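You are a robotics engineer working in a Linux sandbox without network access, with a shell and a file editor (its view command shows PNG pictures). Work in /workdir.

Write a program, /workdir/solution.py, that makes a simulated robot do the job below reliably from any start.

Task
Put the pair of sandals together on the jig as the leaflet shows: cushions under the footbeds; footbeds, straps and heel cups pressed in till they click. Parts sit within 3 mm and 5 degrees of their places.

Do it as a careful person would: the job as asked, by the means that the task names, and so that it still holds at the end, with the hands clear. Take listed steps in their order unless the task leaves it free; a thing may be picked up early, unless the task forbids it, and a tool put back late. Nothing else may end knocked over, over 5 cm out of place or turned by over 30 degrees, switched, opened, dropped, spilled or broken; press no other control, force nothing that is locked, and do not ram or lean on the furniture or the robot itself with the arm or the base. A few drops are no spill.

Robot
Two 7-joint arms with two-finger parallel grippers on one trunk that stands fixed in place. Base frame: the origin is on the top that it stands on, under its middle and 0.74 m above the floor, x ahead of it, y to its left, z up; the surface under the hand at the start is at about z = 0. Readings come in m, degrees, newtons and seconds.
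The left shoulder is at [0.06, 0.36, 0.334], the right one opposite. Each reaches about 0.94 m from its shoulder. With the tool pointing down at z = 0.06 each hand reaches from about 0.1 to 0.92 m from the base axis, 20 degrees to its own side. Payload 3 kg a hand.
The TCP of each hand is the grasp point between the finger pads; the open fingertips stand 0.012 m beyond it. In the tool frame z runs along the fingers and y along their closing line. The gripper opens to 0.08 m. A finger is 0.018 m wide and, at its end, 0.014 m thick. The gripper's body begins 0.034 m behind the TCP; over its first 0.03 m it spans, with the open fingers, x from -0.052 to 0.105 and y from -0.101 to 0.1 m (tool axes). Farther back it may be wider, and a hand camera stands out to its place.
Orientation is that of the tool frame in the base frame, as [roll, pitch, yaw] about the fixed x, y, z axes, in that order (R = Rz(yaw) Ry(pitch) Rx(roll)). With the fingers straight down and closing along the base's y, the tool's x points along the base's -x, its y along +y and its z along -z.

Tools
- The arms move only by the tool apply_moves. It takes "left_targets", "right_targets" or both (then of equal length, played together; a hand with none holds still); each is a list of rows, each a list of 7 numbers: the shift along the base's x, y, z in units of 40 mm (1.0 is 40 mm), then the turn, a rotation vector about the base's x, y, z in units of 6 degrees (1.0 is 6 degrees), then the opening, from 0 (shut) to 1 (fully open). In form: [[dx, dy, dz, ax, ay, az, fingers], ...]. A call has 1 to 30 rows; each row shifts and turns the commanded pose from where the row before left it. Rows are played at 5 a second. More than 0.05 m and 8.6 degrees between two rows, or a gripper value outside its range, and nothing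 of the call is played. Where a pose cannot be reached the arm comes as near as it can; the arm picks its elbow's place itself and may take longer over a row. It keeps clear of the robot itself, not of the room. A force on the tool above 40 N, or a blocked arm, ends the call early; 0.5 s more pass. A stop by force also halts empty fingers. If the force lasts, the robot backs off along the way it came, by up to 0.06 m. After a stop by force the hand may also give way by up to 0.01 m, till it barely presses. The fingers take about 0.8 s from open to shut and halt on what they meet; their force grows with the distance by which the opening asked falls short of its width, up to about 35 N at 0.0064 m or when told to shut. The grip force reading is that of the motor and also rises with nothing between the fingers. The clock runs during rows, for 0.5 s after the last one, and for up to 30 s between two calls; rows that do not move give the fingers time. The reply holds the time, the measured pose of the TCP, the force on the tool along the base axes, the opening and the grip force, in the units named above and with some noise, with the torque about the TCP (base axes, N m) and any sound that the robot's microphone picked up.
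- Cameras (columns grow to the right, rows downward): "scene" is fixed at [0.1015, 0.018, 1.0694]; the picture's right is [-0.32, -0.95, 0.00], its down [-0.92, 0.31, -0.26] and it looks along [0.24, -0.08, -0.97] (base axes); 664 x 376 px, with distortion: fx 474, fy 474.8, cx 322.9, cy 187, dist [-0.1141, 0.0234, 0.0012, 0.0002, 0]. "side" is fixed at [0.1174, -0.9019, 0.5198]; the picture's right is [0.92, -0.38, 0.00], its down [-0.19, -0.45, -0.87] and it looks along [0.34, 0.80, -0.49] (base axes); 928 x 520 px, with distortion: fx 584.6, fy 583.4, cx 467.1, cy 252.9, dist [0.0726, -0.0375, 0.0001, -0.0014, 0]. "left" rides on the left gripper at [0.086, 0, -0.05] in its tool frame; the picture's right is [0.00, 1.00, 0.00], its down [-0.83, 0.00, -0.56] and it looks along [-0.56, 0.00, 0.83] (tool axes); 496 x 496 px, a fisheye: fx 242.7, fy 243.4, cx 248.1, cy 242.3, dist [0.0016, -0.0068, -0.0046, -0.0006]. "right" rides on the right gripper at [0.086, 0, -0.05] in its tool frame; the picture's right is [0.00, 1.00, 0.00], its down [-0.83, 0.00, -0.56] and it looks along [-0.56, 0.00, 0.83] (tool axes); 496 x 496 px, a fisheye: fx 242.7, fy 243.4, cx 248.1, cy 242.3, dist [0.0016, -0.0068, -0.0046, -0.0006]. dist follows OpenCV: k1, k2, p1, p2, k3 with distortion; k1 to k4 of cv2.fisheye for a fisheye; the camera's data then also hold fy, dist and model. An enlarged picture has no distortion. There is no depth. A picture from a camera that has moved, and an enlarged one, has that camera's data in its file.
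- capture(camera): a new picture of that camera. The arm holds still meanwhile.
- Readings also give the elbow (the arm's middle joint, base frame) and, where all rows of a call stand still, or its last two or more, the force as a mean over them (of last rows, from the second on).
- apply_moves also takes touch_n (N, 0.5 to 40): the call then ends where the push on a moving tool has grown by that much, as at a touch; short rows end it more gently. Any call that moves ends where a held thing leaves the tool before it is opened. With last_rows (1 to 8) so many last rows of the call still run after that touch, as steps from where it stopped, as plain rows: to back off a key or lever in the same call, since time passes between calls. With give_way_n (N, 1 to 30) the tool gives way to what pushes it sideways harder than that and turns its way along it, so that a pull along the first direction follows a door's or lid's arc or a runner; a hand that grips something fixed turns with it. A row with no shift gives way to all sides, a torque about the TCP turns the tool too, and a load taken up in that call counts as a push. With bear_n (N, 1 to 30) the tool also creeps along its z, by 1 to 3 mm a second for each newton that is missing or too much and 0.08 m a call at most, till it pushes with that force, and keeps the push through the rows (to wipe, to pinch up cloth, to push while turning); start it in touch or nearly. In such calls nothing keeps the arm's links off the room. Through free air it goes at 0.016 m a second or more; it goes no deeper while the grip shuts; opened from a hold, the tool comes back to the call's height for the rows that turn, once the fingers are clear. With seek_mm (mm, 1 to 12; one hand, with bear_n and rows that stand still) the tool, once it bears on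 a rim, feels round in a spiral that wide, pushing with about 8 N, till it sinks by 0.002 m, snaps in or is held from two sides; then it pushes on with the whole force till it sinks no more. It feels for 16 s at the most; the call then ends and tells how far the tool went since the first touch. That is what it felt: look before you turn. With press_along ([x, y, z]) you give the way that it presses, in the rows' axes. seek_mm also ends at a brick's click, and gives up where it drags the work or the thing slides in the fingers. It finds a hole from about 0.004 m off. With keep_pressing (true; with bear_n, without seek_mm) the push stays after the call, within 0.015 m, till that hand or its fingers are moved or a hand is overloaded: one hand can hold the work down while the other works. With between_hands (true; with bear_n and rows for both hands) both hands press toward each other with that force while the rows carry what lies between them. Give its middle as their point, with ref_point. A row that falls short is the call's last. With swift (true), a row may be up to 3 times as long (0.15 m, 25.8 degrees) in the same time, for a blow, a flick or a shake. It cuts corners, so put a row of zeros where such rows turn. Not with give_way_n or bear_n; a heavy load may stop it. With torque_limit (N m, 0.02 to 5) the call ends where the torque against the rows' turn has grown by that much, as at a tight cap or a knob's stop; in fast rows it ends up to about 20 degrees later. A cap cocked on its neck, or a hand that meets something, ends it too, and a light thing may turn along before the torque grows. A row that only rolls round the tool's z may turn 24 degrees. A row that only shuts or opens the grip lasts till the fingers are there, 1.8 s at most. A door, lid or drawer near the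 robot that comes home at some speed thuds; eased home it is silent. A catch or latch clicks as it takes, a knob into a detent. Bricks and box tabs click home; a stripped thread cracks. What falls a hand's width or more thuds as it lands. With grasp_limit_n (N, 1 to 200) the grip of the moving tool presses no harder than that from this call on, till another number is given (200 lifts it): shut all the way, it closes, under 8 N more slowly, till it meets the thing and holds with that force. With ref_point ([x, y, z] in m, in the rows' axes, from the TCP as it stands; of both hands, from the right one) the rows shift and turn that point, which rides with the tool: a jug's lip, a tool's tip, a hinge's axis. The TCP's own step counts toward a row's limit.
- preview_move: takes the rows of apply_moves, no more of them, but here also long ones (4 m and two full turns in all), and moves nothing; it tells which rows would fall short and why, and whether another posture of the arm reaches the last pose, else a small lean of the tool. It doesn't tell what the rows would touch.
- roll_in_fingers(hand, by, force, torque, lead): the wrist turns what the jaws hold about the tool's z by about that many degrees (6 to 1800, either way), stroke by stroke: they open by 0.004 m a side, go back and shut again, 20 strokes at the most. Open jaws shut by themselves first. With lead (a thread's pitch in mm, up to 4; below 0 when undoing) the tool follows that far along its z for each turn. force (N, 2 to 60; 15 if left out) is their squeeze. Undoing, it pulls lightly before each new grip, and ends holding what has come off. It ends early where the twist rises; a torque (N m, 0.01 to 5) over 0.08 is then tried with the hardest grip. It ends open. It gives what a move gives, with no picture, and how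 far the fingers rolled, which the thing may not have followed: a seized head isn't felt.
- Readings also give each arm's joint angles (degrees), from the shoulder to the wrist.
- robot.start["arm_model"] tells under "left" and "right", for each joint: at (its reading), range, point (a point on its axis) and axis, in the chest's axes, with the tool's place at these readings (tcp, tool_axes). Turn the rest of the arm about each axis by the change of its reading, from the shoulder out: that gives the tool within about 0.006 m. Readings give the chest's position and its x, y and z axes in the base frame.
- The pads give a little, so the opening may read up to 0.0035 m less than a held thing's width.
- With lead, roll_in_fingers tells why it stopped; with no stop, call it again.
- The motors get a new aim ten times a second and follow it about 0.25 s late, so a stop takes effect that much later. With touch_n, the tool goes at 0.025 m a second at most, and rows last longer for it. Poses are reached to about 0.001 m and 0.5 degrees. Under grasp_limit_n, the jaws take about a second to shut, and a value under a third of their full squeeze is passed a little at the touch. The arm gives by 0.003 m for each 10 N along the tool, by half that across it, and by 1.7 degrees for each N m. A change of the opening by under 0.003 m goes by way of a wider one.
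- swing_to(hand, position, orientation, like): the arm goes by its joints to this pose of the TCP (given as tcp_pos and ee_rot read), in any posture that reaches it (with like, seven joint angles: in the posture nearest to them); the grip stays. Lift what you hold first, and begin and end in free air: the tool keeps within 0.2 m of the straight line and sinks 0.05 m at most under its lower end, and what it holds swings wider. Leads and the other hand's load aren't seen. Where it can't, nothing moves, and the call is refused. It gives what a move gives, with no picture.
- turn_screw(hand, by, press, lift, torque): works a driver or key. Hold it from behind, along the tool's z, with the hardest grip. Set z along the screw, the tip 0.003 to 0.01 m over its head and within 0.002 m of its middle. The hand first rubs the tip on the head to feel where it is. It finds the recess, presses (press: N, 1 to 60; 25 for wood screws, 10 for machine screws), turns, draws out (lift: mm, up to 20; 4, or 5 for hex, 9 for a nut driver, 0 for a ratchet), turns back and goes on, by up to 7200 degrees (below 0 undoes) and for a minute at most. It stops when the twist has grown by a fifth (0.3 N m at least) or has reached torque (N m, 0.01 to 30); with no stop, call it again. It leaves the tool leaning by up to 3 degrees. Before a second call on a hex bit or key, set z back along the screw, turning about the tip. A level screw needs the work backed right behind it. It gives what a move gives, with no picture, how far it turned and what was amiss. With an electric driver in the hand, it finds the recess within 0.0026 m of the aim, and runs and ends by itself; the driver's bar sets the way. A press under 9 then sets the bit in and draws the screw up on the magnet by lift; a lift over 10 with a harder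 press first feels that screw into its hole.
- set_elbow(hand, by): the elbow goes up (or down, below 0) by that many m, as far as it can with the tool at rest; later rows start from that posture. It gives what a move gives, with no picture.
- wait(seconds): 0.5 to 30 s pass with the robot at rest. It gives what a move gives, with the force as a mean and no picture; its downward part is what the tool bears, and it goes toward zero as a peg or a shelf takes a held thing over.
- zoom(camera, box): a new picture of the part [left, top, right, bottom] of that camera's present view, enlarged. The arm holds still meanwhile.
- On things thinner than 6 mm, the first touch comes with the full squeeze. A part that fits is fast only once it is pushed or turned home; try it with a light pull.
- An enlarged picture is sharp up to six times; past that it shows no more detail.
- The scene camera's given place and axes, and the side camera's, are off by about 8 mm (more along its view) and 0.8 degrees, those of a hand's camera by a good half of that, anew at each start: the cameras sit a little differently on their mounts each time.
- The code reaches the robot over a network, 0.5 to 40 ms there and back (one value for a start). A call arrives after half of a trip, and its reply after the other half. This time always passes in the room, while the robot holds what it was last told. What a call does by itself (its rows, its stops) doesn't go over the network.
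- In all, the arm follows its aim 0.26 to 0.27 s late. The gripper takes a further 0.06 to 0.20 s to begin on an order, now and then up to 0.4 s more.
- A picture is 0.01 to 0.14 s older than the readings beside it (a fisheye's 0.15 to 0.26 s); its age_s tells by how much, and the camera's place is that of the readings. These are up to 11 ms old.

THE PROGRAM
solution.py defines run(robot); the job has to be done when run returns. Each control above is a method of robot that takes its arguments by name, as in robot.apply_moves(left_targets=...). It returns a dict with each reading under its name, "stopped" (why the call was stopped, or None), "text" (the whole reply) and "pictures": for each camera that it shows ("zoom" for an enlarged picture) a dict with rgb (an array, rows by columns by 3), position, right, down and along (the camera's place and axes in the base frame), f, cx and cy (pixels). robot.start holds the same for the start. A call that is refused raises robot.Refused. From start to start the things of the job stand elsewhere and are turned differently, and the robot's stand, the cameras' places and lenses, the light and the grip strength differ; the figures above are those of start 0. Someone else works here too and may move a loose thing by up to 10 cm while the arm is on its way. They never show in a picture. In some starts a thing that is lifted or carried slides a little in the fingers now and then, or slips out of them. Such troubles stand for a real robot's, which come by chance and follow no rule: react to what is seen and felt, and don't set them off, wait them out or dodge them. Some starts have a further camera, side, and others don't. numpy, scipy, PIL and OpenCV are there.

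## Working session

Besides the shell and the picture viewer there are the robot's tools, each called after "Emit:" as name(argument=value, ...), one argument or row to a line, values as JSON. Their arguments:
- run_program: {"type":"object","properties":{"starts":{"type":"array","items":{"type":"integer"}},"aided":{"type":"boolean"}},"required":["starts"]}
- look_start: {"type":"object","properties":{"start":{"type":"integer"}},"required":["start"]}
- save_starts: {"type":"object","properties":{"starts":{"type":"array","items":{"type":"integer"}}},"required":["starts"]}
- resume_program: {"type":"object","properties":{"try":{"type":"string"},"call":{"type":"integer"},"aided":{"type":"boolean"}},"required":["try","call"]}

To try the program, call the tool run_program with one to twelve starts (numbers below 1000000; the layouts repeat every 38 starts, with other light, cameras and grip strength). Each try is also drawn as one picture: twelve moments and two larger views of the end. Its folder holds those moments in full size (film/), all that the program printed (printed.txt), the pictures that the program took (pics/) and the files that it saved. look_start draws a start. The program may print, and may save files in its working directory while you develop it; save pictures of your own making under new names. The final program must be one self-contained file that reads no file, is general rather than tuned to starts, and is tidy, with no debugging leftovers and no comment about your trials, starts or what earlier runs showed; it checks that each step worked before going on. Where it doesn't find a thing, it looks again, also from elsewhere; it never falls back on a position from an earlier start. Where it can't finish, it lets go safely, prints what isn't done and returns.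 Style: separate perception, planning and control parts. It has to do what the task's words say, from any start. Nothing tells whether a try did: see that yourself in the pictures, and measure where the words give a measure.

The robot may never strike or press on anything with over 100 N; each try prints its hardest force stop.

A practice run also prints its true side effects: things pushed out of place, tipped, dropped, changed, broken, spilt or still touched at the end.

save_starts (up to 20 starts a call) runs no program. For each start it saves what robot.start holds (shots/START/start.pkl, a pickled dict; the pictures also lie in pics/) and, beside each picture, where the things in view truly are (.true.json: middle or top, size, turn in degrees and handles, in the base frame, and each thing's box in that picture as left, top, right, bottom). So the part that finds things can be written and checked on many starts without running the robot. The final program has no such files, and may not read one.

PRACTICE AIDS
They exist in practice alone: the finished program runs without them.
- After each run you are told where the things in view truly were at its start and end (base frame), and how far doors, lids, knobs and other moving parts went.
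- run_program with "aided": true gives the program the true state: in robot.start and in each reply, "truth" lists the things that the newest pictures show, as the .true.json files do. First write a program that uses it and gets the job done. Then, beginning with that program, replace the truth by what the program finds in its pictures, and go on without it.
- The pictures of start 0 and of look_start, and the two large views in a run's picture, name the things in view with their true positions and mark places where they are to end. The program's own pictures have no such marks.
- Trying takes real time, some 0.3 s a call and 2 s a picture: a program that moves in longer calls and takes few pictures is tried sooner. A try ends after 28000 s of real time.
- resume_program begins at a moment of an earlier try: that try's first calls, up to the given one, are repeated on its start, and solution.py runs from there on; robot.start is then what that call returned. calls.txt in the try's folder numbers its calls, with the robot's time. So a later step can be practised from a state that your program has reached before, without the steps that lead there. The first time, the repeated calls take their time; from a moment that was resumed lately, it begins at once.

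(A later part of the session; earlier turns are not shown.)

```bash
cd /workdir/dev; cat src/70_scout.py; cat hooks.py; cat build.sh
```

```text
# ======================================================================================================================
# The job
# ======================================================================================================================


def merit(match, edges=0.5):
    """How convincing a match is, or nothing where it doesn't show the part."""
    return match.edges + 0.5 * match.colour if match.edges > edges and match.colour > 0.55 and match.sight > 0.4 else 0


class Scout:
    """Takes the cameras around and keeps the scene up to date with what they show."""
    STRIPS = (-0.2, -0.4, 0.0, -0.6, 0.2, -0.8, 0.4, -1.0, 0.6, 0.8, 1.0)
    AROUND_JIG = 0.55

    def __init__(self, mover, scene):
        self.mover, self.scene = mover, scene
        self.outlooks = []

    def go_to_strip(self, y, width=0.28):
        hand = "left" if y > 0.05 else "right"
        self.mover.take_turn(hand)
        self.mover.arm.grip(WIDEST)
        self.mover.go(*self.mover.planner().station(hand, y))
        return np.array([0.36, y, 0]), (0.8, width)

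    def go_to_outlook(self, point, distance, hands=HANDS):
        """Brings a camera to bear on a point, from another side than the last times."""
        planner = self.mover.planner()
        for hand in sorted(hands, key=lambda name: name != self.mover.arm.hand):
            postures, costs = planner.outlook(hand, point, distance, self.outlooks[-4:])
            if len(postures):
                self.mover.take_turn(hand)
                self.mover.arm.grip(WIDEST)
                self.mover.go(postures, costs)
                self.outlooks.append(self.mover.arm.tool)
                return
        raise Setback("no camera can be brought to a place")

    def strips(self):
        """The strips of the table that are worth a look: all of them till the jig is found, then those around it."""
        for jig in self.scene.all_of(JIG):
            return sorted(y for y in self.STRIPS if abs(y - jig.middle[1]) < self.AROUND_JIG)
        return self.STRIPS

    def get_bearings(self):
        """Finds the jig, learns how the cameras sit, maps all that stands around and finds the parts."""
        taken, self.scene.obstacles = {}, back_wall(self.scene.obstacles)
        while ahead := [y for y in self.strips() if y not in taken]:
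            area, arm = self.go_to_strip(ahead[0]), self.mover.arm
            views = taken[ahead[0]] = [arm.view()]
            arm.eye.cast = colour_cast([first for first, *_ in taken.values() if first.eye is arm.eye])
            for shift in ((-0.04, 0, 0), (0.04, -0.04 * np.sign(ahead[0] - arm.chain.shoulder[1]), 0)):
                if self.scene.lacking(JIG):
                    self.discover(views[-1], [JIG], *area, loose=play(8, 8, 8, 0, 0, 8))
                arm.move(frame(shift) @ arm.tool)
                views.append(arm.view())
        if self.scene.lacking(JIG):
            raise Setback("the jig wasn't found")
        self.map_obstacles(taken.values())
        for hand in HANDS:
            self.calibrate(hand)
        self.map_obstacles(taken.values())
        self.survey(KINDS)

    def map_obstacles(self, groups):
        points = standing(np.concatenate([relief(views) for views in groups]))
        for chain in self.mover.chains.values():
            points = points[(length((points - chain.shoulder)[:, :2]) > 0.12) | (points[:, 2] < 0.06)]
        self.scene.obstacles = np.concatenate([points, back_wall(points)])
        self.scene.bare = np.concatenate([bare_table(views[0], points) for views in groups])
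        for thing in self.scene.things:
            self.account_for(thing)

    def account_for(self, thing):
        """Takes a thing's own points out of the obstacles."""
        scene, skin = self.scene, thing.skin
        near = cKDTree(skin[:, :2]).query(scene.obstacles[:, :2], distance_upper_bound=16 * MM)[0] < np.inf
        scene.obstacles = scene.obstacles[~near | (scene.obstacles[:, 2] > skin[:, 2].max() + 0.04)]
        scene.bare = np.concatenate([scene.bare, thinned(skin * (1, 1, 0), 4 * MM)])

    def calibrate(self, hand):
        """Learns how a camera sits on its hand, from pictures of the jig from several sides."""
        jig, arm, views = self.scene.all_of(JIG)[0], self.mover.arms[hand], []
        for distance in (0.3, 0.27, 0.36, 0.27, 0.3, 0.33, 0.24, 0.38, 0.3, 0.25):
            with suppress(Setback):
                self.go_to_outlook(jig.middle, distance, [hand])
                views.append(arm.view(jig))
                if not arm.eye.cast.any():
                    arm.eye.cast = colour_cast([arm.view()])
            if len(views) >= 5:
                arm.eye.correction = np.eye(4)
                match = align(views, jig, [], play(10, 10, 0.3, 0, 0, 3), 14 * MM, mount_play=play(6, 6, 6, 0.7, 0.7, 0.7))
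                if match.edges > 0.28:
                    jig.pose = match.pose
                    return
        raise Setback("the jig's pictures don't agree with each other")

    def survey(self, kinds):
        """Looks for parts from above and then, while some are missing, from aslant and from lower down."""
        def missing():
            return [kind for kind in kinds if self.scene.lacking(kind)]

        for width, y in product((0.28, 0.76), self.strips()):
            if wanted := kinds if width < 0.3 else missing():
                with suppress(Setback):
                    area = self.go_to_strip(y, width)
                    self.discover(self.mover.arm.view(), wanted, *area)
        points = lattice((0.12, 0.4, 0.62), self.strips(), [0])
        for point in points[np.argsort(np.abs(points[:, 1] - self.scene.all_of(JIG)[0].middle[1]))]:
            if missing():
                with suppress(Setback):
                    self.search_near(point, missing())

    def discover(self, view, kinds, middle, size, loose=play(5, 5, 0.5, 0, 0, 8)):
        """Searches an area of a picture for things that rest on the table, and checks each in an enlarged picture."""
        for kind in kinds:
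            tried = []
            for score, pose in Search(view, kind, middle, size).proposals(rests(kind)):
                guess = Thing(kind, pose)
                if score < 0.55 or len(tried) == 3 or any(length(guess.middle - place) < 0.03 for place in tried):
                    continue
                if self.stands_apart(guess):
                    tried.append(guess.middle)
                    self.examine(guess, loose)

    def stands_apart(self, thing):
        core = carry(thing.pose, thing.kind.shape.core)
        return (Terrain(self.scene.skins()).headroom(core, 2 * MM) < np.minimum(core[:, 2], -MM)).mean() < 0.2

    def examine(self, guess, loose):
        view = self.mover.arm.view(guess, 20 * MM)
        rivals = next((pair.values() for pair in (SOLES, FOOTBEDS) if guess.kind in pair.values()), [guess.kind])
        found = [Thing(kind, match.pose, merit(match) - 0.05 * (lean(match.pose) > 0.5)) for kind in rivals
                 for match in Search(view, kind, guess.middle).matches(self.scene.things, loose)
                 if merit(match, 0.62 if self.scene.is_cluttered(guess) else 0.5)]
        best = max(filter(self.stands_apart, found), key=lambda thing: thing.merit, default=None)
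        if best:
            best.pose[2, 3] *= best.kind is not JIG
            self.admit(best)

    def admit(self, thing):
        self.scene.add(thing)
        if thing in self.scene.things:
            self.account_for(thing)

    def search_near(self, point, kinds):
        """Looks around a point for missing parts, however they lie and on whatever."""
        self.go_to_outlook(point, 0.3)
        view, finds = self.mover.arm.view(), []
        self.glance(view, point)
        for kind in kinds:
            for place in strays(view, kind, self.scene, point):
                stances = attitudes(kind, place[2])
                closer = self.mover.arm.view(Thing(kind, frame(place * (1, 1, 0)) @ stances[0]), kind.shape.radius)
                search = Search(closer, kind, place, [min(0.08, 2 * kind.shape.radius)] * 2)
                finds += [Thing(kind, pose, score) for score, pose in search.proposals(stances, 1) if score > 0.5]
        for guess in sorted(finds, key=lambda thing: -thing.merit)[:len(kinds) + 1]:
            if self.scene.lacking(guess.kind):
                self.study(guess)

    def study(self, guess):
        """Looks at what may be a part from three sides, and takes it in if it is one."""
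        kind, views = guess.kind, []
        for _ in range(3):
            self.go_to_outlook(guess.middle, 0.18 + kind.shape.radius)
            views.append(self.mover.arm.view(guess, 30 * MM))
        matches = [match for match in free_matches(views, kind, guess.middle, self.scene.things)
                   if merit(match, 0.6) and self.is_possible(Thing(kind, match.pose))]
        if matches:
            best = max(matches, key=lambda match: merit(match) + 0.02 * match.pose[2, 2])
            if kind.turns == ROUND and best.pose[2, 2] < 0:
                best = best._replace(pose=best.pose @ frame(2 * kind.shape.middle, DOWN))
            for rest in rests(kind):
                tipped = np.cross(best.pose[:3, :3] @ rest[2, :3], Z)
                if best.pose[2, :3] @ rest[2, :3] > np.cos(13 * DEG):
                    middle = frame(carry(best.pose, kind.shape.middle))
                    level = Thing(kind, middle @ nudge([0, 0, 0, *tipped]) @ inverse(middle) @ best.pose)
                    match = align(views, level, self.scene.things, play(2, 2, 2, 0, 0, 3), 2 * MM)
                    best = match if match.edges > best.edges - 0.03 else best
            self.admit(Thing(kind, best.pose, merit(best)))

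    def is_possible(self, part):
        """Whether a part could lie so: on something, and neither in the table nor in a known thing."""
        core = carry(part.pose, part.kind.shape.core)
        within = np.any([thing.kind.shape.contains(carry(inverse(thing.pose), core)) for thing in self.scene.things], axis=0)
        hovering = Terrain(self.scene.points()).headroom(part.skin, 12 * MM).min()
        return within.mean() < 0.3 and part.skin[:, 2].min() > -4 * MM and hovering < 25 * MM

    def track(self, thing, loose=play(4, 4, 0.5, 0, 0, 6), reach=5 * MM):
        """Measures a thing anew in an enlarged picture; tells whether it was seen there."""
        match = align([self.mover.arm.view(thing)], thing, self.scene.others(thing), loose, reach)
        if match.edges < 0.42:
            return False
        self.scene.move(thing, match.pose)
        return True

    def glance(self, view, point):
        """Checks that the loose parts near a point still lie where they did, and looks for those that don't."""
        for part in self.scene.loose(*KINDS):
            if length(part.middle - point) < 0.25:
                match = align([view], part, self.scene.others(part), play(3, 3, 0, 0, 0, 4), 3 * MM)
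                if match.sight > 0.6 and match.edges < 0.35 and not self.track(part):
                    self.scene.lose(part)
                    self.discover(view, [part.kind], part.middle, (0.28, 0.28))

    def find_lost(self):
        """Searches around the places where parts were lost, from one side after the other."""
        for part in self.scene.lost[:]:
            self.scene.lost.remove(part)
            for _ in range(3):
                if self.scene.lacking(part.kind):
                    with suppress(Setback):
                        self.search_near(part.middle * (1, 1, 0), [part.kind])

    def measure_load(self):
        """Measures how the held part sits in the fingers, nearly as before unless it has clearly slid or swung.

        Tells whether it could be made out.
        """
        mover = self.mover
        mover.body.rest()
        mover.check_load()
        part, hold, _ = mover.load
        view, others = mover.arm.view(part), self.scene.others(part)
        pivot = frame(carry(part.pose, np.multiply(hold.point, MM)), view.tool[:3, :3])
        match = align([view], part, others, play(0.4, 0.3, 0.4, 0.4, 1.5, 1), MM, pivot)
        for down, swing, reach in [(0, 0, 3), (0, 0, 8), (5, 0, 3), *product((0, 5), range(-48, 49, 6), [5])]:
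            if match.edges < 0.6 or reach != 5:
                start = raised(pivot @ frame(rotation=turn(1, swing * DEG)) @ inverse(pivot) @ part.pose, -down * MM)
                slid = align([view], Thing(part.kind, start), others, play(3, 0.5, 3, 1, 7, 2), reach * MM, pivot)
                if slid.edges > match.edges + 0.07 and slid.sight > match.sight / 2 and slid.colour > 0.25:
                    match = slid
        if match.edges > 0.42:
            part.pose = match.pose
            mover.load = mover.load._replace(pose=inverse(view.tool) @ match.pose)
        elif mover.arm.opening < 1.5 * MM:
            mover.lose_load()
        return match.edges > 0.42

    def sits(self, part, views):
        """Whether pictures show a part flat in the seat where it is believed to be, rather than cocked on a rim."""
        seat, others, shape = part.pose, self.scene.others(part), part.kind.shape
        best = align(views, part, others, play(0.7, 0.7, 0.3, 0.3, 0.3, 0.5), 1.5 * MM)
        cocked = frame((4 * MM, 0, 5 * MM), turn(1, -part.kind.lead * MM / (1.7 * shape.radius)))
        rivals = [seat @ frame(rotation=way) @ cocked @ frame(rotation=way.T) for way in turn(2, np.arange(8) * 45 * DEG)]
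        matches = [align(views, Thing(part.kind, pose), others, play(2, 2, 1, 3, 3, 2), 3 * MM) for pose in rivals]
        best = max([best, *matches], key=lambda match: match.edges + 0.15 * (match is best))
        if best.edges < 0.42:
            self.scene.lose(part)
        part.pose = best.pose
        return best.edges >= 0.42 and is_at(part, seat)




# ---- development hooks (not part of the final program) ----
import os, pickle, time, traceback, json
np.set_printoptions(precision=2,suppress=True,linewidth=220)
_LOG=open('dev.txt','w',buffering=1); _N=[0]; _J=[None]; _TRUTH=[None]; _T0=time.time()
def _log(*a):
    t=_J[0].mover.body.readings['time'] if _J[0] else 0
    print(f'{t:7.1f}',*a,file=_LOG)
def _e(a,b):
    s,r=difference(b,a); return np.r_[s/MM,r/DEG].round(1)
def _overlay(v,t,others,text):
    im=v.rgb[...,::-1].copy()
    for p,c in ((t[0],None),):
        tr=_trace(v,p,others,max(.5*MM,1.3*v.pixel_size(p.middle)))
        met=(tr.strengths*np.exp(-.5*(tr.distances/max(.8*MM,1.3*v.pixel_size(p.middle)))**2)).max(1,initial=0)
        for u,m in zip(v.project(tr.points),met): cv2.circle(im,tuple(int(round(a)) for a in u),1,(0,255,0) if m>.35 else (0,0,255),-1)
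    cv2.putText(im,text,(3,14),0,.45,(0,0,0),3);cv2.putText(im,text,(3,14),0,.45,(0,255,255),1)
    return im
_trace=trace_edges; _align=align
def _true(kind,pose):
    if not _TRUTH[0]: return ''
    m=Thing(kind,pose).middle; L=[t for t in _TRUTH[0] if t['name'].replace('sandal ','')==kind.name]
    if not L: return ''
    t=min(L,key=lambda t:length(m-t['centre'])); per=360/kind.turns
    dy=(np.degrees(np.arctan2(pose[1,0],pose[0,0]))-t['yaw']-(90 if kind is JIG else 0)+per/2)%per-per/2
    return f"TRUE-err {((m-t['centre'])/MM).round(1)} yaw {dy*(kind.turns<3):.1f} tilt {lean(pose)/DEG:.1f}/{t['tilt']}"
def align(views,thing,others,loose,reach,pivot=None,**k):
    import sys
    who=sys._getframe(1).f_code.co_name; corr=views[0].eye.correction
    m=_align(views,thing,others,loose,reach,pivot,**k)
    if _IN: _ML.append((views,Thing(thing.kind,thing.pose),list(others),loose,reach,pivot,m)); return m
    if who in('matches','<listcomp>','<genexpr>','glance','fitted'): return m
    return _rec(who,corr,views,thing,others,loose,reach,pivot,m,k)
_IN=[]
def _group(name):
    f=getattr(Scout,name)
    def g(self,*a):
        _IN.append(1); _ML.clear()
        try: return f(self,*a)
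        finally:
            _IN.clear()
            if _ML:
                i=max(range(len(_ML)),key=lambda i:_ML[i][-1].edges+any(t.pose is _ML[i][-1].pose for t in self.scene.things))
                _rec(name+(f'*{i}' if i else ''),_ML[0][0][0].eye.correction,*_ML[0][:-1],_ML[i][-1],{})
    setattr(Scout,name,g)
for _n in ('measure_load','sits','study'): _group(_n)
_ML=[]
def _rec(who,corr,views,thing,others,loose,reach,pivot,m,k):
    _N[0]+=1; v=views[0]
    _log(f'  #{_N[0]} {who} {thing.kind.name} e{m.edges:.2f} c{m.colour:.2f} s{m.sight:.2f} d',_e(m.pose,thing.pose),_true(thing.kind,m.pose), _e(v.eye.correction,np.eye(4)) if k else '')
    os.makedirs('fits',exist_ok=True)
    try: cv2.imwrite(f'fits/{_N[0]}.jpg',_overlay(v,[Thing(thing.kind,m.pose)],others,f'{_N[0]} {who} {thing.kind.name} {m.edges:.2f}'),[1,85])
    except Exception as e: _log('overlay',e)
    pickle.dump(dict(who=who,views=[x.no for x in views],corr=corr,cast=v.eye.cast,kind=thing.kind.name,pose=thing.pose,others=[(o.kind.name,o.pose) for o in others],loose=loose,reach=reach,pivot=pivot,out=tuple(m),truth=_TRUTH[0]),open('fits.pkl','ab'))
    return m
_view=Arm.view; _V=[0]
def _v(self,*a,**k):
    v=_view(self,*a,**k); _V[0]+=1; v.no=_V[0]
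    d={k:x for k,x in v.__dict__.items() if k not in('eye','rgb')}; d['jpg']=cv2.imencode('.jpg',v.rgb[...,::-1],[1,96,cv2.IMWRITE_JPEG_SAMPLING_FACTOR,cv2.IMWRITE_JPEG_SAMPLING_FACTOR_444])[1]; d['hand']=self.hand; d['corr']=v.eye.correction; d['cast']=v.eye.cast; d['time']=self.body.readings['time']
    pickle.dump(d,open('views.pkl','ab')); return v
Arm.view=_v
def _wrap(cls,name,fmt=lambda *a,**k:'',post=None):
    f=getattr(cls,name,None)
    if f is None: return
    def g(self,*a,**k):
        _log(name,fmt(*a,**k))
        try: r=f(self,*a,**k)
        except Setback as s:
            if not hasattr(s,'seen'): s.seen=1; _log('SETBACK in',name,':',s,np.round(_J[0].mover.arm.reading('joint angles')))
            raise
        if post: post(self,r)
        return r
    setattr(cls,name,g)
def _dump(tag):
    j=_J[0]; sc=j.scene
    pickle.dump(dict(things=[(t.kind.name,t.pose,t.merit,None if t.base is None else sc.things.index(t.base)) for t in sc.things],obstacles=sc.obstacles.astype(np.float16)[:0 if tag[0]=='t' else None],bare=sc.bare.astype(np.float16)[:0 if tag[0]=='t' else None],eyes={h:(a.eye.correction,a.eye.cast) for h,a in j.mover.arms.items()},model=_START['arm_model'],chest=_START['chest position']),open(f'scene_{tag}.pkl','wb'))
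def _post_bear(self,r):
    for t in self.scene.things: _log('   found',t.kind.name,t.middle.round(3),round(t.merit,2),'lean',round(lean(t.pose)/DEG))
    _dump('0')
_wrap(Scout,'get_bearings',post=_post_bear)
for _n in ('survey','calibrate'): _wrap(Scout,_n)
_wrap(Scout,'search_near',lambda p,k:f'{p.round(3)} {[x.name for x in k]}')
_wrap(Scout,'study',lambda g:f'{g.kind.name} {g.middle.round(3)} {g.merit:.2f}')
_wrap(Job,'step',lambda k,s:f'======== {k.name} {s} real {time.time()-_T0:.0f} cpu {time.process_time():.0f}')
_wrap(Job,'pick',lambda t:_dump('t%d'%_J[0].mover.body.readings['time']) or f'{t.hand} {t.part.kind.name} at {t.part.middle.round(3)} lean {lean(t.part.pose)/DEG:.0f} hold {np.round(t.hold.point)} w{t.hold.width:.0f} tilt {lean(t.pick.tool@frame(rotation=DOWN))/DEG:.0f} cost {t.cost:.1f} lift {t.pick.lift:.3f}')
for _n in ('insert','set_down','lower_here','wind_up','inspect'): _wrap(Job,_n)
_call=Body.call
def _c(self,control,**k):
    try: r=_call(self,control,**k)
    except Setback as s: _log('    REFUSED',control,k.get('position'),np.round(k.get('like',0)),s); raise
    R=self.readings; extra=[x for x in R['text'].split('\n') if not x.startswith(('left_','left joints','right_','right joints','chest','time','stopped','truth','stops so far'))]
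    h=_J[0].mover.arm.hand
    if control!='wait' or r or extra:
        rows=k.get(h+'_targets'); d=f"{len(rows)}x {(np.sum(rows,0)[:3]*40).round(1)} f{rows[-1][6]*80:.0f}" if rows else ''
        _log('   ',control[:5],d,{a:b for a,b in k.items() if a.endswith(('_n','_mm'))} or '',R[h+'_tcp_pos'],'F',R[h+'_wrist_force'],'op',R[h+'_opening'],(r or '').replace('stopped in ','').replace('the force on the tool changed by as much as was asked','TOUCH').split('; the comm')[0][:150],[e[:110] for e in extra] or '',np.round(R[h+'_joint angles']) if control=='swing_to' else '')
    return r
Body.call=_c
_run=run
def run(robot):
    global _START
    _START=robot.start
    class Proxy:
        def __getattr__(self,n):
            f=getattr(robot,n)
            if n in('start','Refused'): return f
            def g(**k):
                r=f(**k)
                if 'truth' in r: _TRUTH[0]=r['truth']
                return r
            return g
    init=Job.__init__
    def _i(self,r): init(self,r); _J[0]=self
    Job.__init__=_i
    import threading,_thread
    dog=threading.Timer(2400,_thread.interrupt_main); dog.daemon=True; dog.start()
    dog2=threading.Timer(2500,lambda:os._exit(1)); dog2.daemon=True; dog2.start()
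    try: _run(Proxy())
    except (Exception,KeyboardInterrupt): traceback.print_exc(file=_LOG); print(traceback.format_exc()[-900:])
    dog.cancel(); dog2.cancel()
    _dump('end'); _log('END real',round(time.time()-_T0),'cpu',round(time.process_time()))
#!/bin/bash
cd /workdir/dev; cat src/*.py > ../solution.py; if [ "$1" != final ]; then cat hooks.py $1 >> ../solution.py; fi; python -m pyflakes ../solution.py 2>/dev/null | head; python -m py_compile ../solution.py; wc -l ../solution.py
```

```bash
cd /workdir/runs/038_start39; grep -n -E "step ====|SETBACK|heard|pick |press" dev.txt | cut -c1-230 | tail -40; cat printed.txt | tail -20
```

```text
391:  555.3     apply 11x [ -0.    0.4 -17.5] f0 {'touch_n': 5} [0.3835, -0.4455, 0.0568] F [0.7, 0.4, 0.7] op 0.0699 row 11 (right hand): TOUCH ['heard: snap'] 
394:  557.3 step ======== instep strap -1 real 847 cpu 92
395:  557.3 pick left instep strap at [ 0.42 -0.06  0.03] lean 0 hold [ 0.  0. 25.] w56 tilt 0 cost 1.8 lift 0.064
422:  590.7     apply 11x [ -0.8  -0.2 -17.5] f0 {'touch_n': 5} [0.3424, -0.3346, 0.0608] F [-0.6, 1.3, -1.9] op 0.055 row 10 (left hand): TOUCH ['heard: snap'] 
425:  592.7 step ======== instep strap 1 real 884 cpu 93
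426:  592.7 pick right instep strap at [ 0.49 -0.57  0.03] lean 0 hold [ 0.  0. 25.] w56 tilt 14 cost 5.2 lift 0.066
447:  621.7     apply 11x [ -0.4  -0.2 -17.2] f0 {'touch_n': 5} [0.3418, -0.4456, 0.0574] F [0.4, 0.0, 0.3] op 0.055 row 10 (right hand): TOUCH ['heard: snap'] 
450:  624.0 step ======== ankle strap -1 real 916 cpu 95
451:  624.0 pick left ankle strap at [ 0.49 -0.3   0.03] lean 0 hold [ 0.  0. 26.] w54 tilt 0 cost 1.9 lift 0.070
475:  656.1     apply 11x [ -0.1  -0.4 -17.1] f0 {'touch_n': 5} [0.3033, -0.3345, 0.0632] F [0.5, 0.3, 0.4] op 0.0526 row 11 (left hand): TOUCH ['heard: snap'] 
476:  657.1     apply 1x [0. 0. 0.] f68  [0.3032, -0.3354, 0.0632] F [0.4, 0.1, -0.2] op 0.0674  ['heard: pop'] 
478:  658.2 SETBACK in insert : the ankle strap doesn't sit right [ 46.  52.  34.  77. -31.  60.  85.]
479:  658.2 pick left ankle strap at [ 0.3  -0.33  0.06] lean 0 hold [ 0.  0. 26.] w54 tilt 0 cost 5.0 lift 0.070
490:  671.0     apply 1x [0. 0. 0.] f0  [0.3032, -0.3351, 0.0636] F [-0.2, 0.3, -0.2] op 0.0529  ['heard: snap'] 
553:  724.3 SETBACK in insert : the ankle strap doesn't go into its place [ 46.  54.  36.  76. -33.  61. -94.]
568:  755.7 pick left ankle strap at [ 0.3  -0.34  0.07] lean 6 hold [ 0.  0. 26.] w54 tilt 14 cost 3.3 lift 0.072
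581:  780.7 SETBACK in insert : the ankle strap can't be put in as it sits in the fingers [55. 51. 18. 72. -1. 64. 68.]
587:  789.8     apply 13x [ -0.5  -0.2 -61.1] f0 {'touch_n': 6} [0.3612, -0.0713, 0.0695] F [0.1, 0.3, 0.2] op 0.0529 row 10 (left hand): TOUCH ['heard: pop'] 
589:  790.8 SETBACK in set_down : the hand met something on its way down [ 53.  46.   4.  85.  -5. 100.  -0.]
604:  823.6 pick right ankle strap at [ 0.36 -0.13  0.03] lean 113 hold [ 0.  0. 62.] w16 tilt 48 cost 16.6 lift 0.080
612:  843.9 SETBACK in pick : the hand met something on its way down [ 47.  26.  -9. 120.   2.  82.  -4.]
613:  843.9 pick left ankle strap at [ 0.36 -0.13  0.03] lean 113 hold [ 0.  0. 62.] w16 tilt 48 cost 20.1 lift 0.080
621:  856.7 SETBACK in pick : the hand met something on its way down [ 55.  31. -12. 115.  65.  63.  38.]
622:  856.7 pick right ankle strap at [ 0.36 -0.13  0.03] lean 113 hold [ 0.  0. 62.] w16 tilt 48 cost 25.4 lift 0.080
629:  868.3 SETBACK in pick : the hand met something on its way down [ 39.  26.  -1. 120.  -1.  82.  -2.]
630:  868.3 pick right ankle strap at [ 0.44 -0.56  0.03] lean 0 hold [ 0.  0. 45.] w46 tilt 23 cost 8.3 lift 0.050
675:  930.6 SETBACK in insert : the ankle strap doesn't go into its place [  5. -16.  -0. 169.   2.  50.   3.]
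686:  943.4 pick left ankle strap at [ 0.36 -0.13  0.03] lean 113 hold [ 0.  0. 62.] w16 tilt 48 cost 29.1 lift 0.080
692:  953.5 SETBACK in pick : the hand met something on its way down [ 56.  31. -12. 115.  65.  63.  39.]
693:  953.5 pick right ankle strap at [ 0.32 -0.69  0.03] lean 0 hold [ 0.  0. 26.] w54 tilt 0 cost 8.2 lift 0.070
737: 1018.5 SETBACK in insert : the ankle strap doesn't go into its place [ -94.  -17.   89.  155. -145.  -31.  -35.]
752: 1054.5 pick left ankle strap at [ 0.3  -0.33  0.05] lean 0 hold [ 0.  0. 26.] w54 tilt 0 cost 7.3 lift 0.069
794: 1123.3 SETBACK in insert : the ankle strap doesn't go into its place [ 45.  53.  36.  78. -33.  59. -94.]
805: 1137.2 pick left ankle strap at [ 0.44 -0.03  0.03] lean 0 hold [ 0.  0. 26.] w54 tilt 0 cost 4.6 lift 0.070
841: 1198.2 SETBACK in insert : the ankle strap doesn't go into its place [ 46.  52.  34.  80. -32.  57. -94.]
856: 1229.2 pick left ankle strap at [ 0.3  -0.33  0.05] lean 0 hold [ 0.  0. 30.] w54 tilt 14 cost 9.4 lift 0.068
902: 1302.4 SETBACK in insert : the ankle strap doesn't go into its place [56. 51. 17. 74. -1. 61. 68.]
913: 1316.3 pick left ankle strap at [ 0.44 -0.03  0.03] lean 0 hold [ 0.  0. 26.] w54 tilt 0 cost 4.2 lift 0.070
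955: 1377.2 SETBACK in insert : the ankle strap doesn't go into its place [ 46.  53.  34.  78. -32.  58. -94.]
956: 1377.2 SETBACK in step : the ankle strap couldn't be put in [ 46.  53.  34.  78. -32.  58. -94.]
Trying again: the ankle strap doesn't sit right.
Trying again: the ankle strap doesn't go into its place.
Trying again: the ankle strap can't be put in as it sits in the fingers.
Trying again: the hand met something on its way down.
Trying again: the hand met something on its way down.
Trying again: the hand met something on its way down.
Trying again: the hand met something on its way down.
Trying again: the ankle strap doesn't go into its place.
Trying again: the hand met something on its way down.
Trying again: the ankle strap doesn't go into its place.
Trying again: the ankle strap doesn't go into its place.
Trying again: the ankle strap doesn't go into its place.
Trying again: the ankle strap doesn't go into its place.
Trying again: the ankle strap doesn't go into its place.
Giving up: the ankle strap couldn't be put in.
Not done: the left sandal lacks its ankle strap; the right sandal lacks its ankle strap; the left sandal lacks its heel cup; the right sandal lacks its heel cup.
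```

```bash
cd /workdir/runs/038_start74; grep -n -E "step ====|SETBACK|heard|pick |press|force" dev.txt | cut -c1-230 | tail -50; cat printed.txt | tail -20
```

```text
62:  166.0 step ======== left sole -1 real 384 cpu 59
63:  166.0 pick right left sole at [ 0.34 -0.21  0.01] lean 0 hold [-22.   1.  12.] w61 tilt 14 cost 3.4 lift 0.052
85:  207.7 pick right left sole at [ 0.28 -0.75  0.01] lean 0 hold [-56   0  12] w65 tilt 48 cost 12.5 lift 0.054
113:  245.6 step ======== right sole 1 real 511 cpu 75
114:  245.6 pick right right sole at [ 0.33 -0.57  0.01] lean 0 hold [-22.  -1.  12.] w61 tilt 23 cost 5.9 lift 0.052
145:  285.0 step ======== heel cushion -1 real 565 cpu 79
146:  285.0 pick left heel cushion at [ 0.09 -0.21  0.  ] lean 0 hold [0. 0. 6.] w28 tilt 40 cost 11.2 lift 0.061
174:  321.0 step ======== ball cushion -1 real 605 cpu 82
175:  321.0 pick left ball cushion at [ 0.16 -0.05  0.  ] lean 0 hold [0. 0. 6.] w36 tilt 23 cost 4.9 lift 0.050
200:  353.5 step ======== heel cushion 1 real 643 cpu 85
201:  353.5 pick right heel cushion at [ 0.5  -0.72  0.01] lean 0 hold [0. 0. 6.] w28 tilt 14 cost 3.3 lift 0.050
229:  391.2 step ======== ball cushion 1 real 685 cpu 88
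230:  391.2 pick right ball cushion at [ 0.59 -0.65  0.01] lean 0 hold [0. 0. 6.] w36 tilt 32 cost 5.5 lift 0.080
256:  429.5 SETBACK in insert : the ball cushion doesn't sit right [ -61.   24.   31.  148. -147.  -32.   30.]
257:  429.5 pick left ball cushion at [ 0.33 -0.35  0.04] lean 16 hold [0. 0. 6.] w36 tilt 0 cost 8.2 lift 0.050
280:  486.6 pick left ball cushion at [ 0.42 -0.03  0.01] lean 0 hold [0. 0. 6.] w36 tilt 0 cost 2.6 lift 0.050
339:  542.0 step ======== left footbed -1 real 878 cpu 123
340:  542.0 pick right left footbed at [ 0.33 -0.12  0.  ] lean 0 hold [-64   0   5] w44 tilt 48 cost 15.0 lift 0.050
355:  563.7 SETBACK in pick : the left footbed isn't between the fingers as it should be [  37.    7.   27.  166. -109.   48.  -10.]
364:  586.0 pick right left footbed at [ 0.38 -0.12  0.  ] lean 0 hold [-64   0   5] w44 tilt 48 cost 14.9 lift 0.082
375:  617.9 SETBACK in pick : the left footbed isn't between the fingers as it should be [  26.    1.   29.  164. -105.   43.  -19.]
384:  636.8 pick right left footbed at [ 0.41 -0.13  0.  ] lean 0 hold [-64   0   5] w44 tilt 48 cost 21.2 lift 0.081
394:  669.1 SETBACK in pick : the left footbed isn't between the fingers as it should be [  97.    6.  -45.  160. -103.   38.  -20.]
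404:  692.5 pick right left footbed at [ 0.43 -0.15  0.  ] lean 0 hold [-64   0   5] w44 tilt 48 cost 20.7 lift 0.081
414:  724.3 SETBACK in pick : the left footbed isn't between the fingers as it should be [ 55.   7.  -7. 156. -98.  42. -22.]
423:  747.3 pick right left footbed at [ 0.46 -0.16  0.  ] lean 0 hold [-64   0   5] w44 tilt 48 cost 20.6 lift 0.066
430:  776.8     apply 1x [0. 0. 0.] f0  [0.3972, -0.133, 0.0217] F [-0.9, 0.7, 1.8] op 0.0002 row 1 (right hand): the force on the tool passed its limit at 40 N (the readings are from after the stop)  
433:  779.7 SETBACK in pick : the left footbed isn't between the fingers as it should be [  15.   13.   29.  153. -101.   49.  -23.]
442:  802.3 pick left left footbed at [ 0.48 -0.17  0.  ] lean 0 hold [42  0  5] w61 tilt 14 cost 5.9 lift 0.118
462:  849.3 pick right left footbed at [ 0.32 -0.11  0.  ] lean 0 hold [-21.   1.   5.] w42 tilt 0 cost 2.0 lift 0.050
487:  886.5 pick right left footbed at [ 0.28 -0.75  0.  ] lean 0 hold [-21.   1.   5.] w42 tilt 0 cost 2.0 lift 0.050
508:  914.2 pick right left footbed at [ 0.32 -0.11  0.  ] lean 0 hold [-21.   1.   5.] w42 tilt 0 cost 2.0 lift 0.050
528:  941.3 pick right left footbed at [ 0.28 -0.75  0.  ] lean 0 hold [-21.   1.   5.] w42 tilt 0 cost 2.0 lift 0.050
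544:  964.0     apply 5x [  0.7  -0.2 -14. ] f0 {'touch_n': 4} [0.3094, -0.092, 0.0146] F [0.3, 0.4, 0.2] op 0.0419 row 5 (right hand): the force on the tool passed its limit at 40 N (the readings are from after the stop)  
548:  967.1 pick right left footbed at [ 0.32 -0.11  0.  ] lean 0 hold [-21.   1.   5.] w42 tilt 0 cost 2.0 lift 0.050
569:  994.0 pick right left footbed at [ 0.28 -0.75  0.  ] lean 0 hold [-21.   1.   5.] w42 tilt 0 cost 2.0 lift 0.050
589: 1021.6 pick right left footbed at [ 0.32 -0.11  0.  ] lean 0 hold [-21.   1.   5.] w42 tilt 0 cost 2.0 lift 0.050
610: 1048.6 pick right left footbed at [ 0.28 -0.75  0.  ] lean 0 hold [-21.   1.   5.] w42 tilt 0 cost 2.0 lift 0.050
634: 1077.7 SETBACK in step : the left footbed couldn't be put in [ 34.   9.  11. 161.  -4.  11. -71.]
Trying again: the ball cushion doesn't sit right.
Trying again: the left footbed isn't between the fingers as it should be.
Trying again: the left footbed isn't between the fingers as it should be.
Trying again: the left footbed isn't between the fingers as it should be.
Trying again: the left footbed isn't between the fingers as it should be.
Trying again: the left footbed isn't between the fingers as it should be.
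Giving up: the left footbed couldn't be put in.
Not done: the left sandal lacks its footbed; the right sandal lacks its footbed; the left sandal lacks its toe strap; the right sandal lacks its toe strap; the left sandal lacks its instep strap; the right sandal lacks its instep strap; the left sandal lacks its ankle strap; the right sandal lacks its ankle strap; the left sandal lacks its heel cup; the right sandal lacks its heel cup.
```

```bash
cd /workdir/runs/038_start39; sed -n 451,497p dev.txt | cut -c1-220
```

```text
  624.0 pick left ankle strap at [ 0.49 -0.3   0.03] lean 0 hold [ 0.  0. 26.] w54 tilt 0 cost 1.9 lift 0.070
  626.8     swing   [0.4387, -0.3592, 0.6277] F [-0.1, -0.1, -0.7] op 0.0702   [ -0. -25.   0. 100.   0. 105.   0.]
  629.6     swing   [0.6053, -0.1479, 0.2832] F [0.2, 0.1, 1.1] op 0.0702   [38. 40.  8. 67. -9. 74. 56.]
  631.1     swing   [0.4873, -0.2967, 0.1022] F [0.2, 0.4, 0.2] op 0.0702   [52. 62.  9. 56. -9. 63. 73.]
  632.3     apply 1x [0. 0. 0.] f68  [0.4878, -0.2966, 0.1027] F [0.8, 0.0, -0.8] op 0.0674   
  633.3   #103 track ankle strap e0.72 c0.95 s1.00 d [0.9 0.6 0.6 0.  0.  0.3] TRUE-err [-0.4 -0.1  0.7] yaw 0.4 tilt 0.0/0 
  634.2     apply 1x [0.8 0.5 0.6] f68 {'touch_n': 8} [0.4888, -0.2953, 0.1036] F [-0.5, 0.6, 0.4] op 0.0674   
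  636.8     apply 10x [ -0.2  -0.8 -49.7] f68 {'touch_n': 6} [0.4886, -0.2975, 0.0539] F [0.1, 1.0, -1.0] op 0.0674   
  637.8   #104 track ankle strap e0.71 c0.90 s1.00 d [ 0.3 -0.3  0.1  0.   0.  -0.1] TRUE-err [-0.1 -0.4  0.9] yaw 0.3 tilt 0.0/0 
  639.2     apply 4x [  0.3   0.9 -19.7] f68 {'touch_n': 6} [0.4888, -0.2966, 0.0334] F [-0.7, 0.6, 0.3] op 0.0674   
  640.6     apply 1x [0. 0. 0.] f0  [0.4888, -0.2966, 0.0334] F [0.0, -0.5, -0.8] op 0.0526   
  641.9     apply 3x [ 0.   0.  70.2] f0  [0.4892, -0.2955, 0.1051] F [-0.9, -1.2, 0.7] op 0.0526   
  643.0   #105 measure_load ankle strap e0.74 c0.95 s0.67 d [-0.1  0.2  0.1  0.1 -0.1  0.1] TRUE-err [0.2 0.6 0.5] yaw 0.5 tilt 0.3/0 
  643.0 insert 
  644.8     swing   [0.3026, -0.335, 0.1951] F [0.0, 0.1, 0.1] op 0.0526   [ 44.  49.  39.  76. -31.  66.  85.]
  645.6     swing   [0.3023, -0.3354, 0.1354] F [0.2, -0.5, 1.0] op 0.0526   [ 45.  53.  36.  77. -32.  61.  86.]
  646.7   #106 measure_load ankle strap e0.81 c0.93 s0.72 d [-0.2 -0.2  0.2 -0.1  0.  -0.2] TRUE-err [ 0.7 -0.1  0.1] yaw -0.4 tilt 0.2/0 
  646.7   #107 track left sole e0.86 c0.77 s0.73 d [-0.2 -0.2  0.2 -0.  -0.  -0.1] TRUE-err [-0.3  0.1  0.8] yaw -0.4 tilt 0.2/0 
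  649.9     apply 12x [ -0.    0.6 -55.9] f0 {'touch_n': 6} [0.3025, -0.3345, 0.0792] F [-0.4, -0.3, 0.3] op 0.0526   
  650.9   #108 measure_load ankle strap e0.82 c0.92 s0.68 d [-0.2  0.1 -0.2 -0.  -0.1  0. ] TRUE-err [0.6 0.7 0.7] yaw -0.4 tilt 0.4/0 
  650.9   #109 track left sole e0.87 c0.69 s0.54 d [ 0.2  0.1 -0.1  0.  -0.  -0.1] TRUE-err [-0.1  0.2  0.7] yaw -0.5 tilt 0.2/0 
  651.9     apply 1x [ 0.2 -0.  -2.6] f0 {'touch_n': 8} [0.3033, -0.3335, 0.0765] F [-0.4, -0.1, -0.1] op 0.0526   
  652.7     apply 1x [-0.1 -1.   0.1] f0 {'touch_n': 8} [0.3029, -0.3354, 0.0764] F [-0.3, -0.4, 0.1] op 0.0526   
  653.4     apply 1x [0.3 0.9 0.2] f0 {'touch_n': 8} [0.3033, -0.3341, 0.0762] F [0.0, -0.1, -0.1] op 0.0526   
  656.1     apply 11x [ -0.1  -0.4 -17.1] f0 {'touch_n': 5} [0.3033, -0.3345, 0.0632] F [0.5, 0.3, 0.4] op 0.0526 row 11 (left hand): TOUCH ['heard: snap'] 
  657.1     apply 1x [0. 0. 0.] f68  [0.3032, -0.3354, 0.0632] F [0.4, 0.1, -0.2] op 0.0674  ['heard: pop'] 
  658.2     apply 3x [ 0.   0.  72.2] f68  [0.3045, -0.334, 0.1352] F [0.3, 0.2, -0.2] op 0.0674   
  658.2 SETBACK in insert : the ankle strap doesn't sit right [ 46.  52.  34.  77. -31.  60.  85.]
  658.2 pick left ankle strap at [ 0.3  -0.33  0.06] lean 0 hold [ 0.  0. 26.] w54 tilt 0 cost 5.0 lift 0.070
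  659.8     swing   [0.3031, -0.335, 0.1333] F [-0.2, 0.1, -0.6] op 0.0674   [ 46.  52.  34.  77. -31.  60.  86.]
  660.8   #110 track ankle strap e0.82 c0.62 s1.00 d [-0.  -0.6 -0.1  0.   0.   0.1] TRUE-err [-0.2  0.   0.5] yaw -0.4 tilt 0.2/0 
  663.5     apply 10x [ -0.2  -0.1 -49.8] f68 {'touch_n': 6} [0.3028, -0.3348, 0.0827] F [-0.1, -0.6, 0.1] op 0.0674   
  664.5   #111 track ankle strap e0.85 c0.88 s1.00 d [ 0.2 -0.   0.  -0.   0.  -0.1] TRUE-err [ 0.1 -0.   0.5] yaw -0.5 tilt 0.2/0 
  665.9     apply 4x [  0.4  -0.2 -19.2] f68 {'touch_n': 6} [0.3032, -0.3345, 0.0646] F [0.0, 0.5, 0.4] op 0.0674   
  666.6     apply 1x [-0.1 -0.5 -1. ] f68 {'touch_n': 8} [0.3027, -0.3358, 0.0637] F [-0.4, 0.3, 0.1] op 0.0674   
  667.4     apply 1x [ 0.4  0.8 -0.1] f68 {'touch_n': 8} [0.3028, -0.3341, 0.0623] F [0.9, -0.5, -1.5] op 0.0674   
  668.1     apply 1x [ 0.3 -0.9  1.3] f68 {'touch_n': 8} [0.3034, -0.3357, 0.0642] F [-0.5, 0.4, -0.1] op 0.0674   
  668.8     apply 1x [-0.3  0.7 -0.6] f68 {'touch_n': 8} [0.3037, -0.3346, 0.0643] F [0.2, 0.8, -0.3] op 0.0674   
  669.6     apply 1x [-0.6 -0.4 -0.7] f68 {'touch_n': 8} [0.3034, -0.3348, 0.0632] F [0.8, -0.1, -0.7] op 0.0674   
  671.0     apply 1x [0. 0. 0.] f0  [0.3032, -0.3351, 0.0636] F [-0.2, 0.3, -0.2] op 0.0529  ['heard: snap'] 
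  672.2     apply 3x [ 0.   0.  69.8] f0  [0.3036, -0.3341, 0.1344] F [0.1, 0.0, -0.9] op 0.0529   
  673.2   #112 measure_load ankle strap e0.64 c0.84 s0.71 d [-0.3  0.5  0.3  0.   0.3 -0. ] TRUE-err [0.4 0.1 0.4] yaw -0.6 tilt 0.5/0 
  673.2 insert 
  674.3     swing   [0.3043, -0.3344, 0.1649] F [-0.2, 0.1, -1.0] op 0.0529   [ 49.  48.  30.  77. -25.  62.  82.]
  679.2     swing   [0.3026, -0.3338, 0.1355] F [-0.2, -0.8, -1.7] op 0.0529   [ 44.  53.  37.  77. -33.  61. -93.]
  680.2   #113 measure_load ankle strap e0.62 c0.87 s0.70 d [-0.1 -0.1  0.4 -0.3  0.2  0.6] TRUE-err [-0.2 -0.1  0.6] yaw -0.1 tilt 0.5/0 
  680.2   #114 track left sole e0.18 c0.15 s0.58 d [-2.4 -2.8  0.1 -0.   0.  -1.9] TRUE-err [ 77.5  -3.6 -71.2] yaw 177.6 tilt 0.2/0 
```

```bash
cd /workdir/runs; grep -h -B3 -A1 "heard: pop" 03[1-8]_*/dev.txt | cut -c1-200 | head -120
```

```text
  802.1     apply 1x [ 0.1 -0.7 -1.8] f0  [0.3839, -0.3451, 0.0742] F [0.6, -0.9, 0.6] op 0.0701   
  802.8     apply 1x [-0.1 -0.8 -0.7] f0  [0.3842, -0.3461, 0.0732] F [0.1, 0.6, -0.1] op 0.0701   
  805.4     apply 11x [ -0.4   0.2 -17.2] f0 {'touch_n': 5} [0.3833, -0.3471, 0.061] F [1.1, 0.2, 1.5] op 0.0701 row 10 (right hand): TOUCH ['heard: snap'] 
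  806.3     apply 1x [0. 0. 0.] f80  [0.3833, -0.3471, 0.061] F [0.0, 0.3, -0.5] op 0.0802  ['heard: pop'] 
  808.7     apply 3x [ 0.   0.  57.7] f80  [0.3832, -0.3491, 0.1198] F [0.3, 0.0, -0.4] op 0.0802   
--
  620.1   #94 track right sole e0.81 c0.64 s0.24 d [-1.  -0.4  0.1 -0.   0.  -0.1] TRUE-err [-0.4 -0.2 -0.2] yaw -0.1 tilt 0.0/0 
  623.0     apply 11x [  0.3  -0.4 -17.9] f0 {'touch_n': 5} [0.3564, -0.0468, 0.0669] F [-0.6, 0.1, 1.3] op 0.0543 row 11 (right hand): TOUCH  
  625.2     apply 8x [0. 0. 0.] f0 {'bear_n': 14} [0.3574, -0.046, 0.0654] F [-2.8, -3.7, 15.3] op 0.0543   
  626.1     apply 2x [-3.  -0.5 17.2] f0  [0.354, -0.0467, 0.0773] F [0.1, -1.2, -0.9] op 0.0543  ['heard: pop'] 
  627.1   #95 measure_load*20 instep strap e0.46 c0.03 s0.41 d [ 33.2  -0.6  22.1  -1.5 -58.9  -0.2] TRUE-err [8.7 0.6 7.8] yaw 0.6 tilt 59.0/4 
--
  761.6     apply 1x [0.4 0.4 0.6] f0  [0.3424, -0.0455, 0.0724] F [-0.3, 0.4, -0.7] op 0.0548   
  764.1     apply 11x [  0.3   0.  -17.7] f0 {'touch_n': 5} [0.3438, -0.0464, 0.06] F [0.2, 0.2, -0.6] op 0.0548 row 10 (left hand): TOUCH  
  766.3     apply 8x [0. 0. 0.] f0 {'bear_n': 14} [0.3438, -0.0464, 0.0591] F [-4.2, 4.4, 12.4] op 0.0548   
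  767.2     apply 2x [-1.1  0.9 16.1] f0  [0.3429, -0.0438, 0.0705] F [0.0, -0.9, 0.4] op 0.0548  ['heard: pop'] 
  768.3   #119 measure_load instep strap e0.74 c0.81 s0.90 d [ 0.1 -0.2  0.2  0.  -0.2 -0.1] TRUE-err [-0.6 -0.1 -0.1] yaw -0.2 tilt 0.3/1 
--
  871.7   #134 measure_load instep strap e0.66 c0.87 s0.95 d [-0.2 -0.1  0.1 -0.1  0.2 -0.1] TRUE-err [-0.6  0.3  0.1] yaw -1.1 tilt 0.4/4 
  871.7   #135 track right sole e0.19 c0.21 s0.54 d [ 1.   0.2  0.1  0.  -0.  -0. ] TRUE-err [  0.    0.2 -17.1] yaw 178.7 tilt 0.0/4 
  872.7     apply 1x [ 0.5 -1.4 -3.6] f0  [0.3437, -0.0475, 0.075] F [0.0, 0.1, -0.4] op 0.0553   
  873.5     apply 1x [0.8 1.3 0. ] f0  [0.3437, -0.0459, 0.0748] F [0.2, 0.4, -0.2] op 0.0553  ['heard: pop'] 
  874.2     apply 1x [ 0.8 -0.3  0.2] f0  [0.3457, -0.0454, 0.0745] F [-1.8, 0.8, 0.4] op 0.0553   
--
 1240.0     apply 1x [ 0.3 -1.3 -4.5] f0  [0.3449, -0.0464, 0.0983] F [0.1, -0.2, -0.6] op 0.0156   
 1240.7     apply 1x [-0.7  0.7  0.2] f0  [0.3438, -0.0465, 0.0992] F [-0.8, -0.2, -1.1] op 0.0156   
 1241.5     apply 1x [ 0.4  0.8 -0.7] f0  [0.3439, -0.0454, 0.0987] F [-0.3, 0.0, -1.5] op 0.0156   
 1244.1     apply 11x [  0.3  -0.3 -17.7] f0 {'touch_n': 5} [0.3446, -0.0457, 0.085] F [2.1, 1.5, -0.6] op 0.0159 row 11 (left hand): TOUCH ['heard: pop'] 
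 1246.2     apply 8x [0. 0. 0.] f0 {'bear_n': 14} [0.3438, -0.0462, 0.0768] F [-1.1, 4.7, 12.9] op 0.0159  ['heard: snap'] 
--
 1324.7     apply 1x [-0.5  0.8 -0.2] f0  [0.3311, -0.0447, 0.0683] F [0.4, -0.3, -0.2] op 0.0549   
 1325.4     apply 1x [ 0.4 -0.5  0.5] f0  [0.3319, -0.0457, 0.069] F [-0.2, 0.5, -1.0] op 0.0549   
 1326.1     apply 1x [-0.4  0.5 -0.2] f0  [0.3314, -0.0449, 0.0688] F [-1.0, -0.6, -0.6] op 0.0549   
 1327.7     apply 11x [  0.1  -0.3 -17.5] f0 {'touch_n': 5} [0.3315, -0.0453, 0.0631] F [1.3, -1.2, -0.2] op 0.0549 row 5 (left hand): TOUCH ['heard: pop'] 
 1328.4     apply 1x [0.7 0.1 8.7] f0  [0.3313, -0.0452, 0.072] F [-0.1, 0.1, -0.7] op 0.0549   
--
  625.8     apply 1x [-0.1 -0.7 -0.7] f0  [0.3847, -0.2462, 0.071] F [-0.2, 0.3, -0.6] op 0.0698   
  626.5     apply 1x [-0.3  0.5  0.6] f0  [0.3845, -0.2453, 0.0721] F [-1.9, -0.4, -0.7] op 0.0698   
  629.1     apply 11x [ -0.1  -0.4 -18. ] f0 {'touch_n': 5} [0.384, -0.2464, 0.0584] F [0.3, 0.3, 0.8] op 0.0698 row 10 (right hand): TOUCH ['heard: snap'] 
  630.0     apply 1x [0. 0. 0.] f80  [0.383, -0.2459, 0.0584] F [0.5, 0.6, 0.0] op 0.0801  ['heard: pop'] 
  632.1     apply 3x [ 0.   0.  57.4] f80  [0.3811, -0.2449, 0.1163] F [-0.1, 1.0, -0.7] op 0.0801   
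--
  627.1     apply 1x [0. 0. 0.] f65  [0.3576, -0.0461, 0.0658] F [-0.1, 0.6, -0.4] op 0.0657  ['heard: pop'] 
  628.3     apply 3x [ 0.  0. 70.] f65  [0.3573, -0.0473, 0.1321] F [-0.1, -0.1, 0.9] op 0.0657   
--
  652.7     apply 1x [-0.1 -1.   0.1] f0 {'touch_n': 8} [0.3029, -0.3354, 0.0764] F [-0.3, -0.4, 0.1] op 0.0526   
  653.4     apply 1x [0.3 0.9 0.2] f0 {'touch_n': 8} [0.3033, -0.3341, 0.0762] F [0.0, -0.1, -0.1] op 0.0526   
  656.1     apply 11x [ -0.1  -0.4 -17.1] f0 {'touch_n': 5} [0.3033, -0.3345, 0.0632] F [0.5, 0.3, 0.4] op 0.0526 row 11 (left hand): TOUCH ['heard: snap'] 
  657.1     apply 1x [0. 0. 0.] f68  [0.3032, -0.3354, 0.0632] F [0.4, 0.1, -0.2] op 0.0674  ['heard: pop'] 
  658.2     apply 3x [ 0.   0.  72.2] f68  [0.3045, -0.334, 0.1352] F [0.3, 0.2, -0.2] op 0.0674   
--
  782.4     swing   [0.3055, -0.3344, 0.1735] F [0.1, 0.3, -0.7] op 0.0529   [55. 48. 19. 72. -1. 66. 68.]
  784.8     swing   [0.3614, -0.0701, 0.1064] F [-0.3, 0.1, -0.3] op 0.0529   [ 53.  46.   4.  85.  -5. 100.  -1.]
  785.8   #139 measure_load ankle strap e0.57 c0.37 s0.86 d [-0.4 -0.4  0.  -0.1  0.6 -0.2] TRUE-err [-0.6 -0.   0.4] yaw -0.4 tilt 0.7/43 
  789.8     apply 13x [ -0.5  -0.2 -61.1] f0 {'touch_n': 6} [0.3612, -0.0713, 0.0695] F [0.1, 0.3, 0.2] op 0.0529 row 10 (left hand): TOUCH ['heard: pop'] 
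  790.8     apply 2x [ 0.   0.  36.8] f0  [0.361, -0.0701, 0.1064] F [-0.7, 0.5, -0.7] op 0.0529   
--
  608.1     apply 1x [-1.   0.1  0.2] f0 {'touch_n': 8} [0.3853, -0.346, 0.0721] F [-0.3, 0.2, -0.1] op 0.0693   
  608.9     apply 1x [ 0.3 -0.4 -0.8] f0 {'touch_n': 8} [0.3854, -0.3462, 0.0716] F [1.4, 0.8, 1.0] op 0.0693   
  611.4     apply 11x [  0.2  -0.2 -17.8] f0 {'touch_n': 5} [0.3852, -0.3467, 0.0578] F [-1.1, -1.1, 2.9] op 0.0693 row 10 (right hand): TOUCH ['heard: snap'] 
  612.4     apply 1x [0. 0. 0.] f80  [0.3843, -0.347, 0.0579] F [-0.1, -0.4, 0.2] op 0.0797  ['heard: pop'] 
  613.6     apply 3x [ 0.   0.  56.8] f80  [0.385, -0.3463, 0.1153] F [-0.5, 1.1, 0.9] op 0.0797   
--
  995.4   #130 track right sole e0.90 c0.65 s0.54 d [ 0.1 -0.3  0.1 -0.   0.  -0. ] TRUE-err [-0.1 -0.9  0.1] yaw -0.0 tilt 0.1/0 
  996.4     apply 1x [ 0.5  0.6 -3.4] f0 {'touch_n': 8} [0.3034, -0.4446, 0.0758] F [0.3, 0.3, -0.4] op 0.0528   
  998.7     apply 11x [ -0.3  -0.1 -17.1] f0 {'touch_n': 5} [0.3034, -0.4445, 0.0637] F [1.3, 0.0, -1.5] op 0.0528 row 9 (right hand): TOUCH ['heard: snap'] 
  999.6     apply 1x [0. 0. 0.] f68  [0.3025, -0.4439, 0.0637] F [-0.4, 0.1, -0.4] op 0.0678  ['heard: pop'] 
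 1000.8     apply 3x [ 0.   0.  72.9] f68  [0.3024, -0.4443, 0.1376] F [-0.1, 0.1, -0.7] op 0.0678   
--
 1186.6     apply 8x [-0.1  0.8  0. ] f0 {'bear_n': 14} [0.3027, -0.4439, 0.0654] F [-1.4, -6.9, 12.9] op 0.0525   
 1188.8     apply 8x [-0.1  0.7  0. ] f0 {'bear_n': 18} [0.3028, -0.4438, 0.0654] F [-3.9, -10.1, 16.6] op 0.0525   
 1190.9     apply 8x [-0.2  0.6  0. ] f0 {'bear_n': 22} [0.3029, -0.4437, 0.0654] F [-4.5, -12.0, 24.5] op 0.0525   
 1191.8     apply 2x [-0.3  0.5 16.1] f0  [0.3016, -0.4406, 0.075] F [2.7, -4.2, -0.4] op 0.0525  ['heard: pop'] 
 1192.8   #161 measure_load ankle strap e0.82 c0.89 s0.86 d [-0.1  0.3  0.1  0.3  0.3  0. ] TRUE-err [ 0.4  0.3 -0.1] yaw 0.1 tilt 0.1/0 
```

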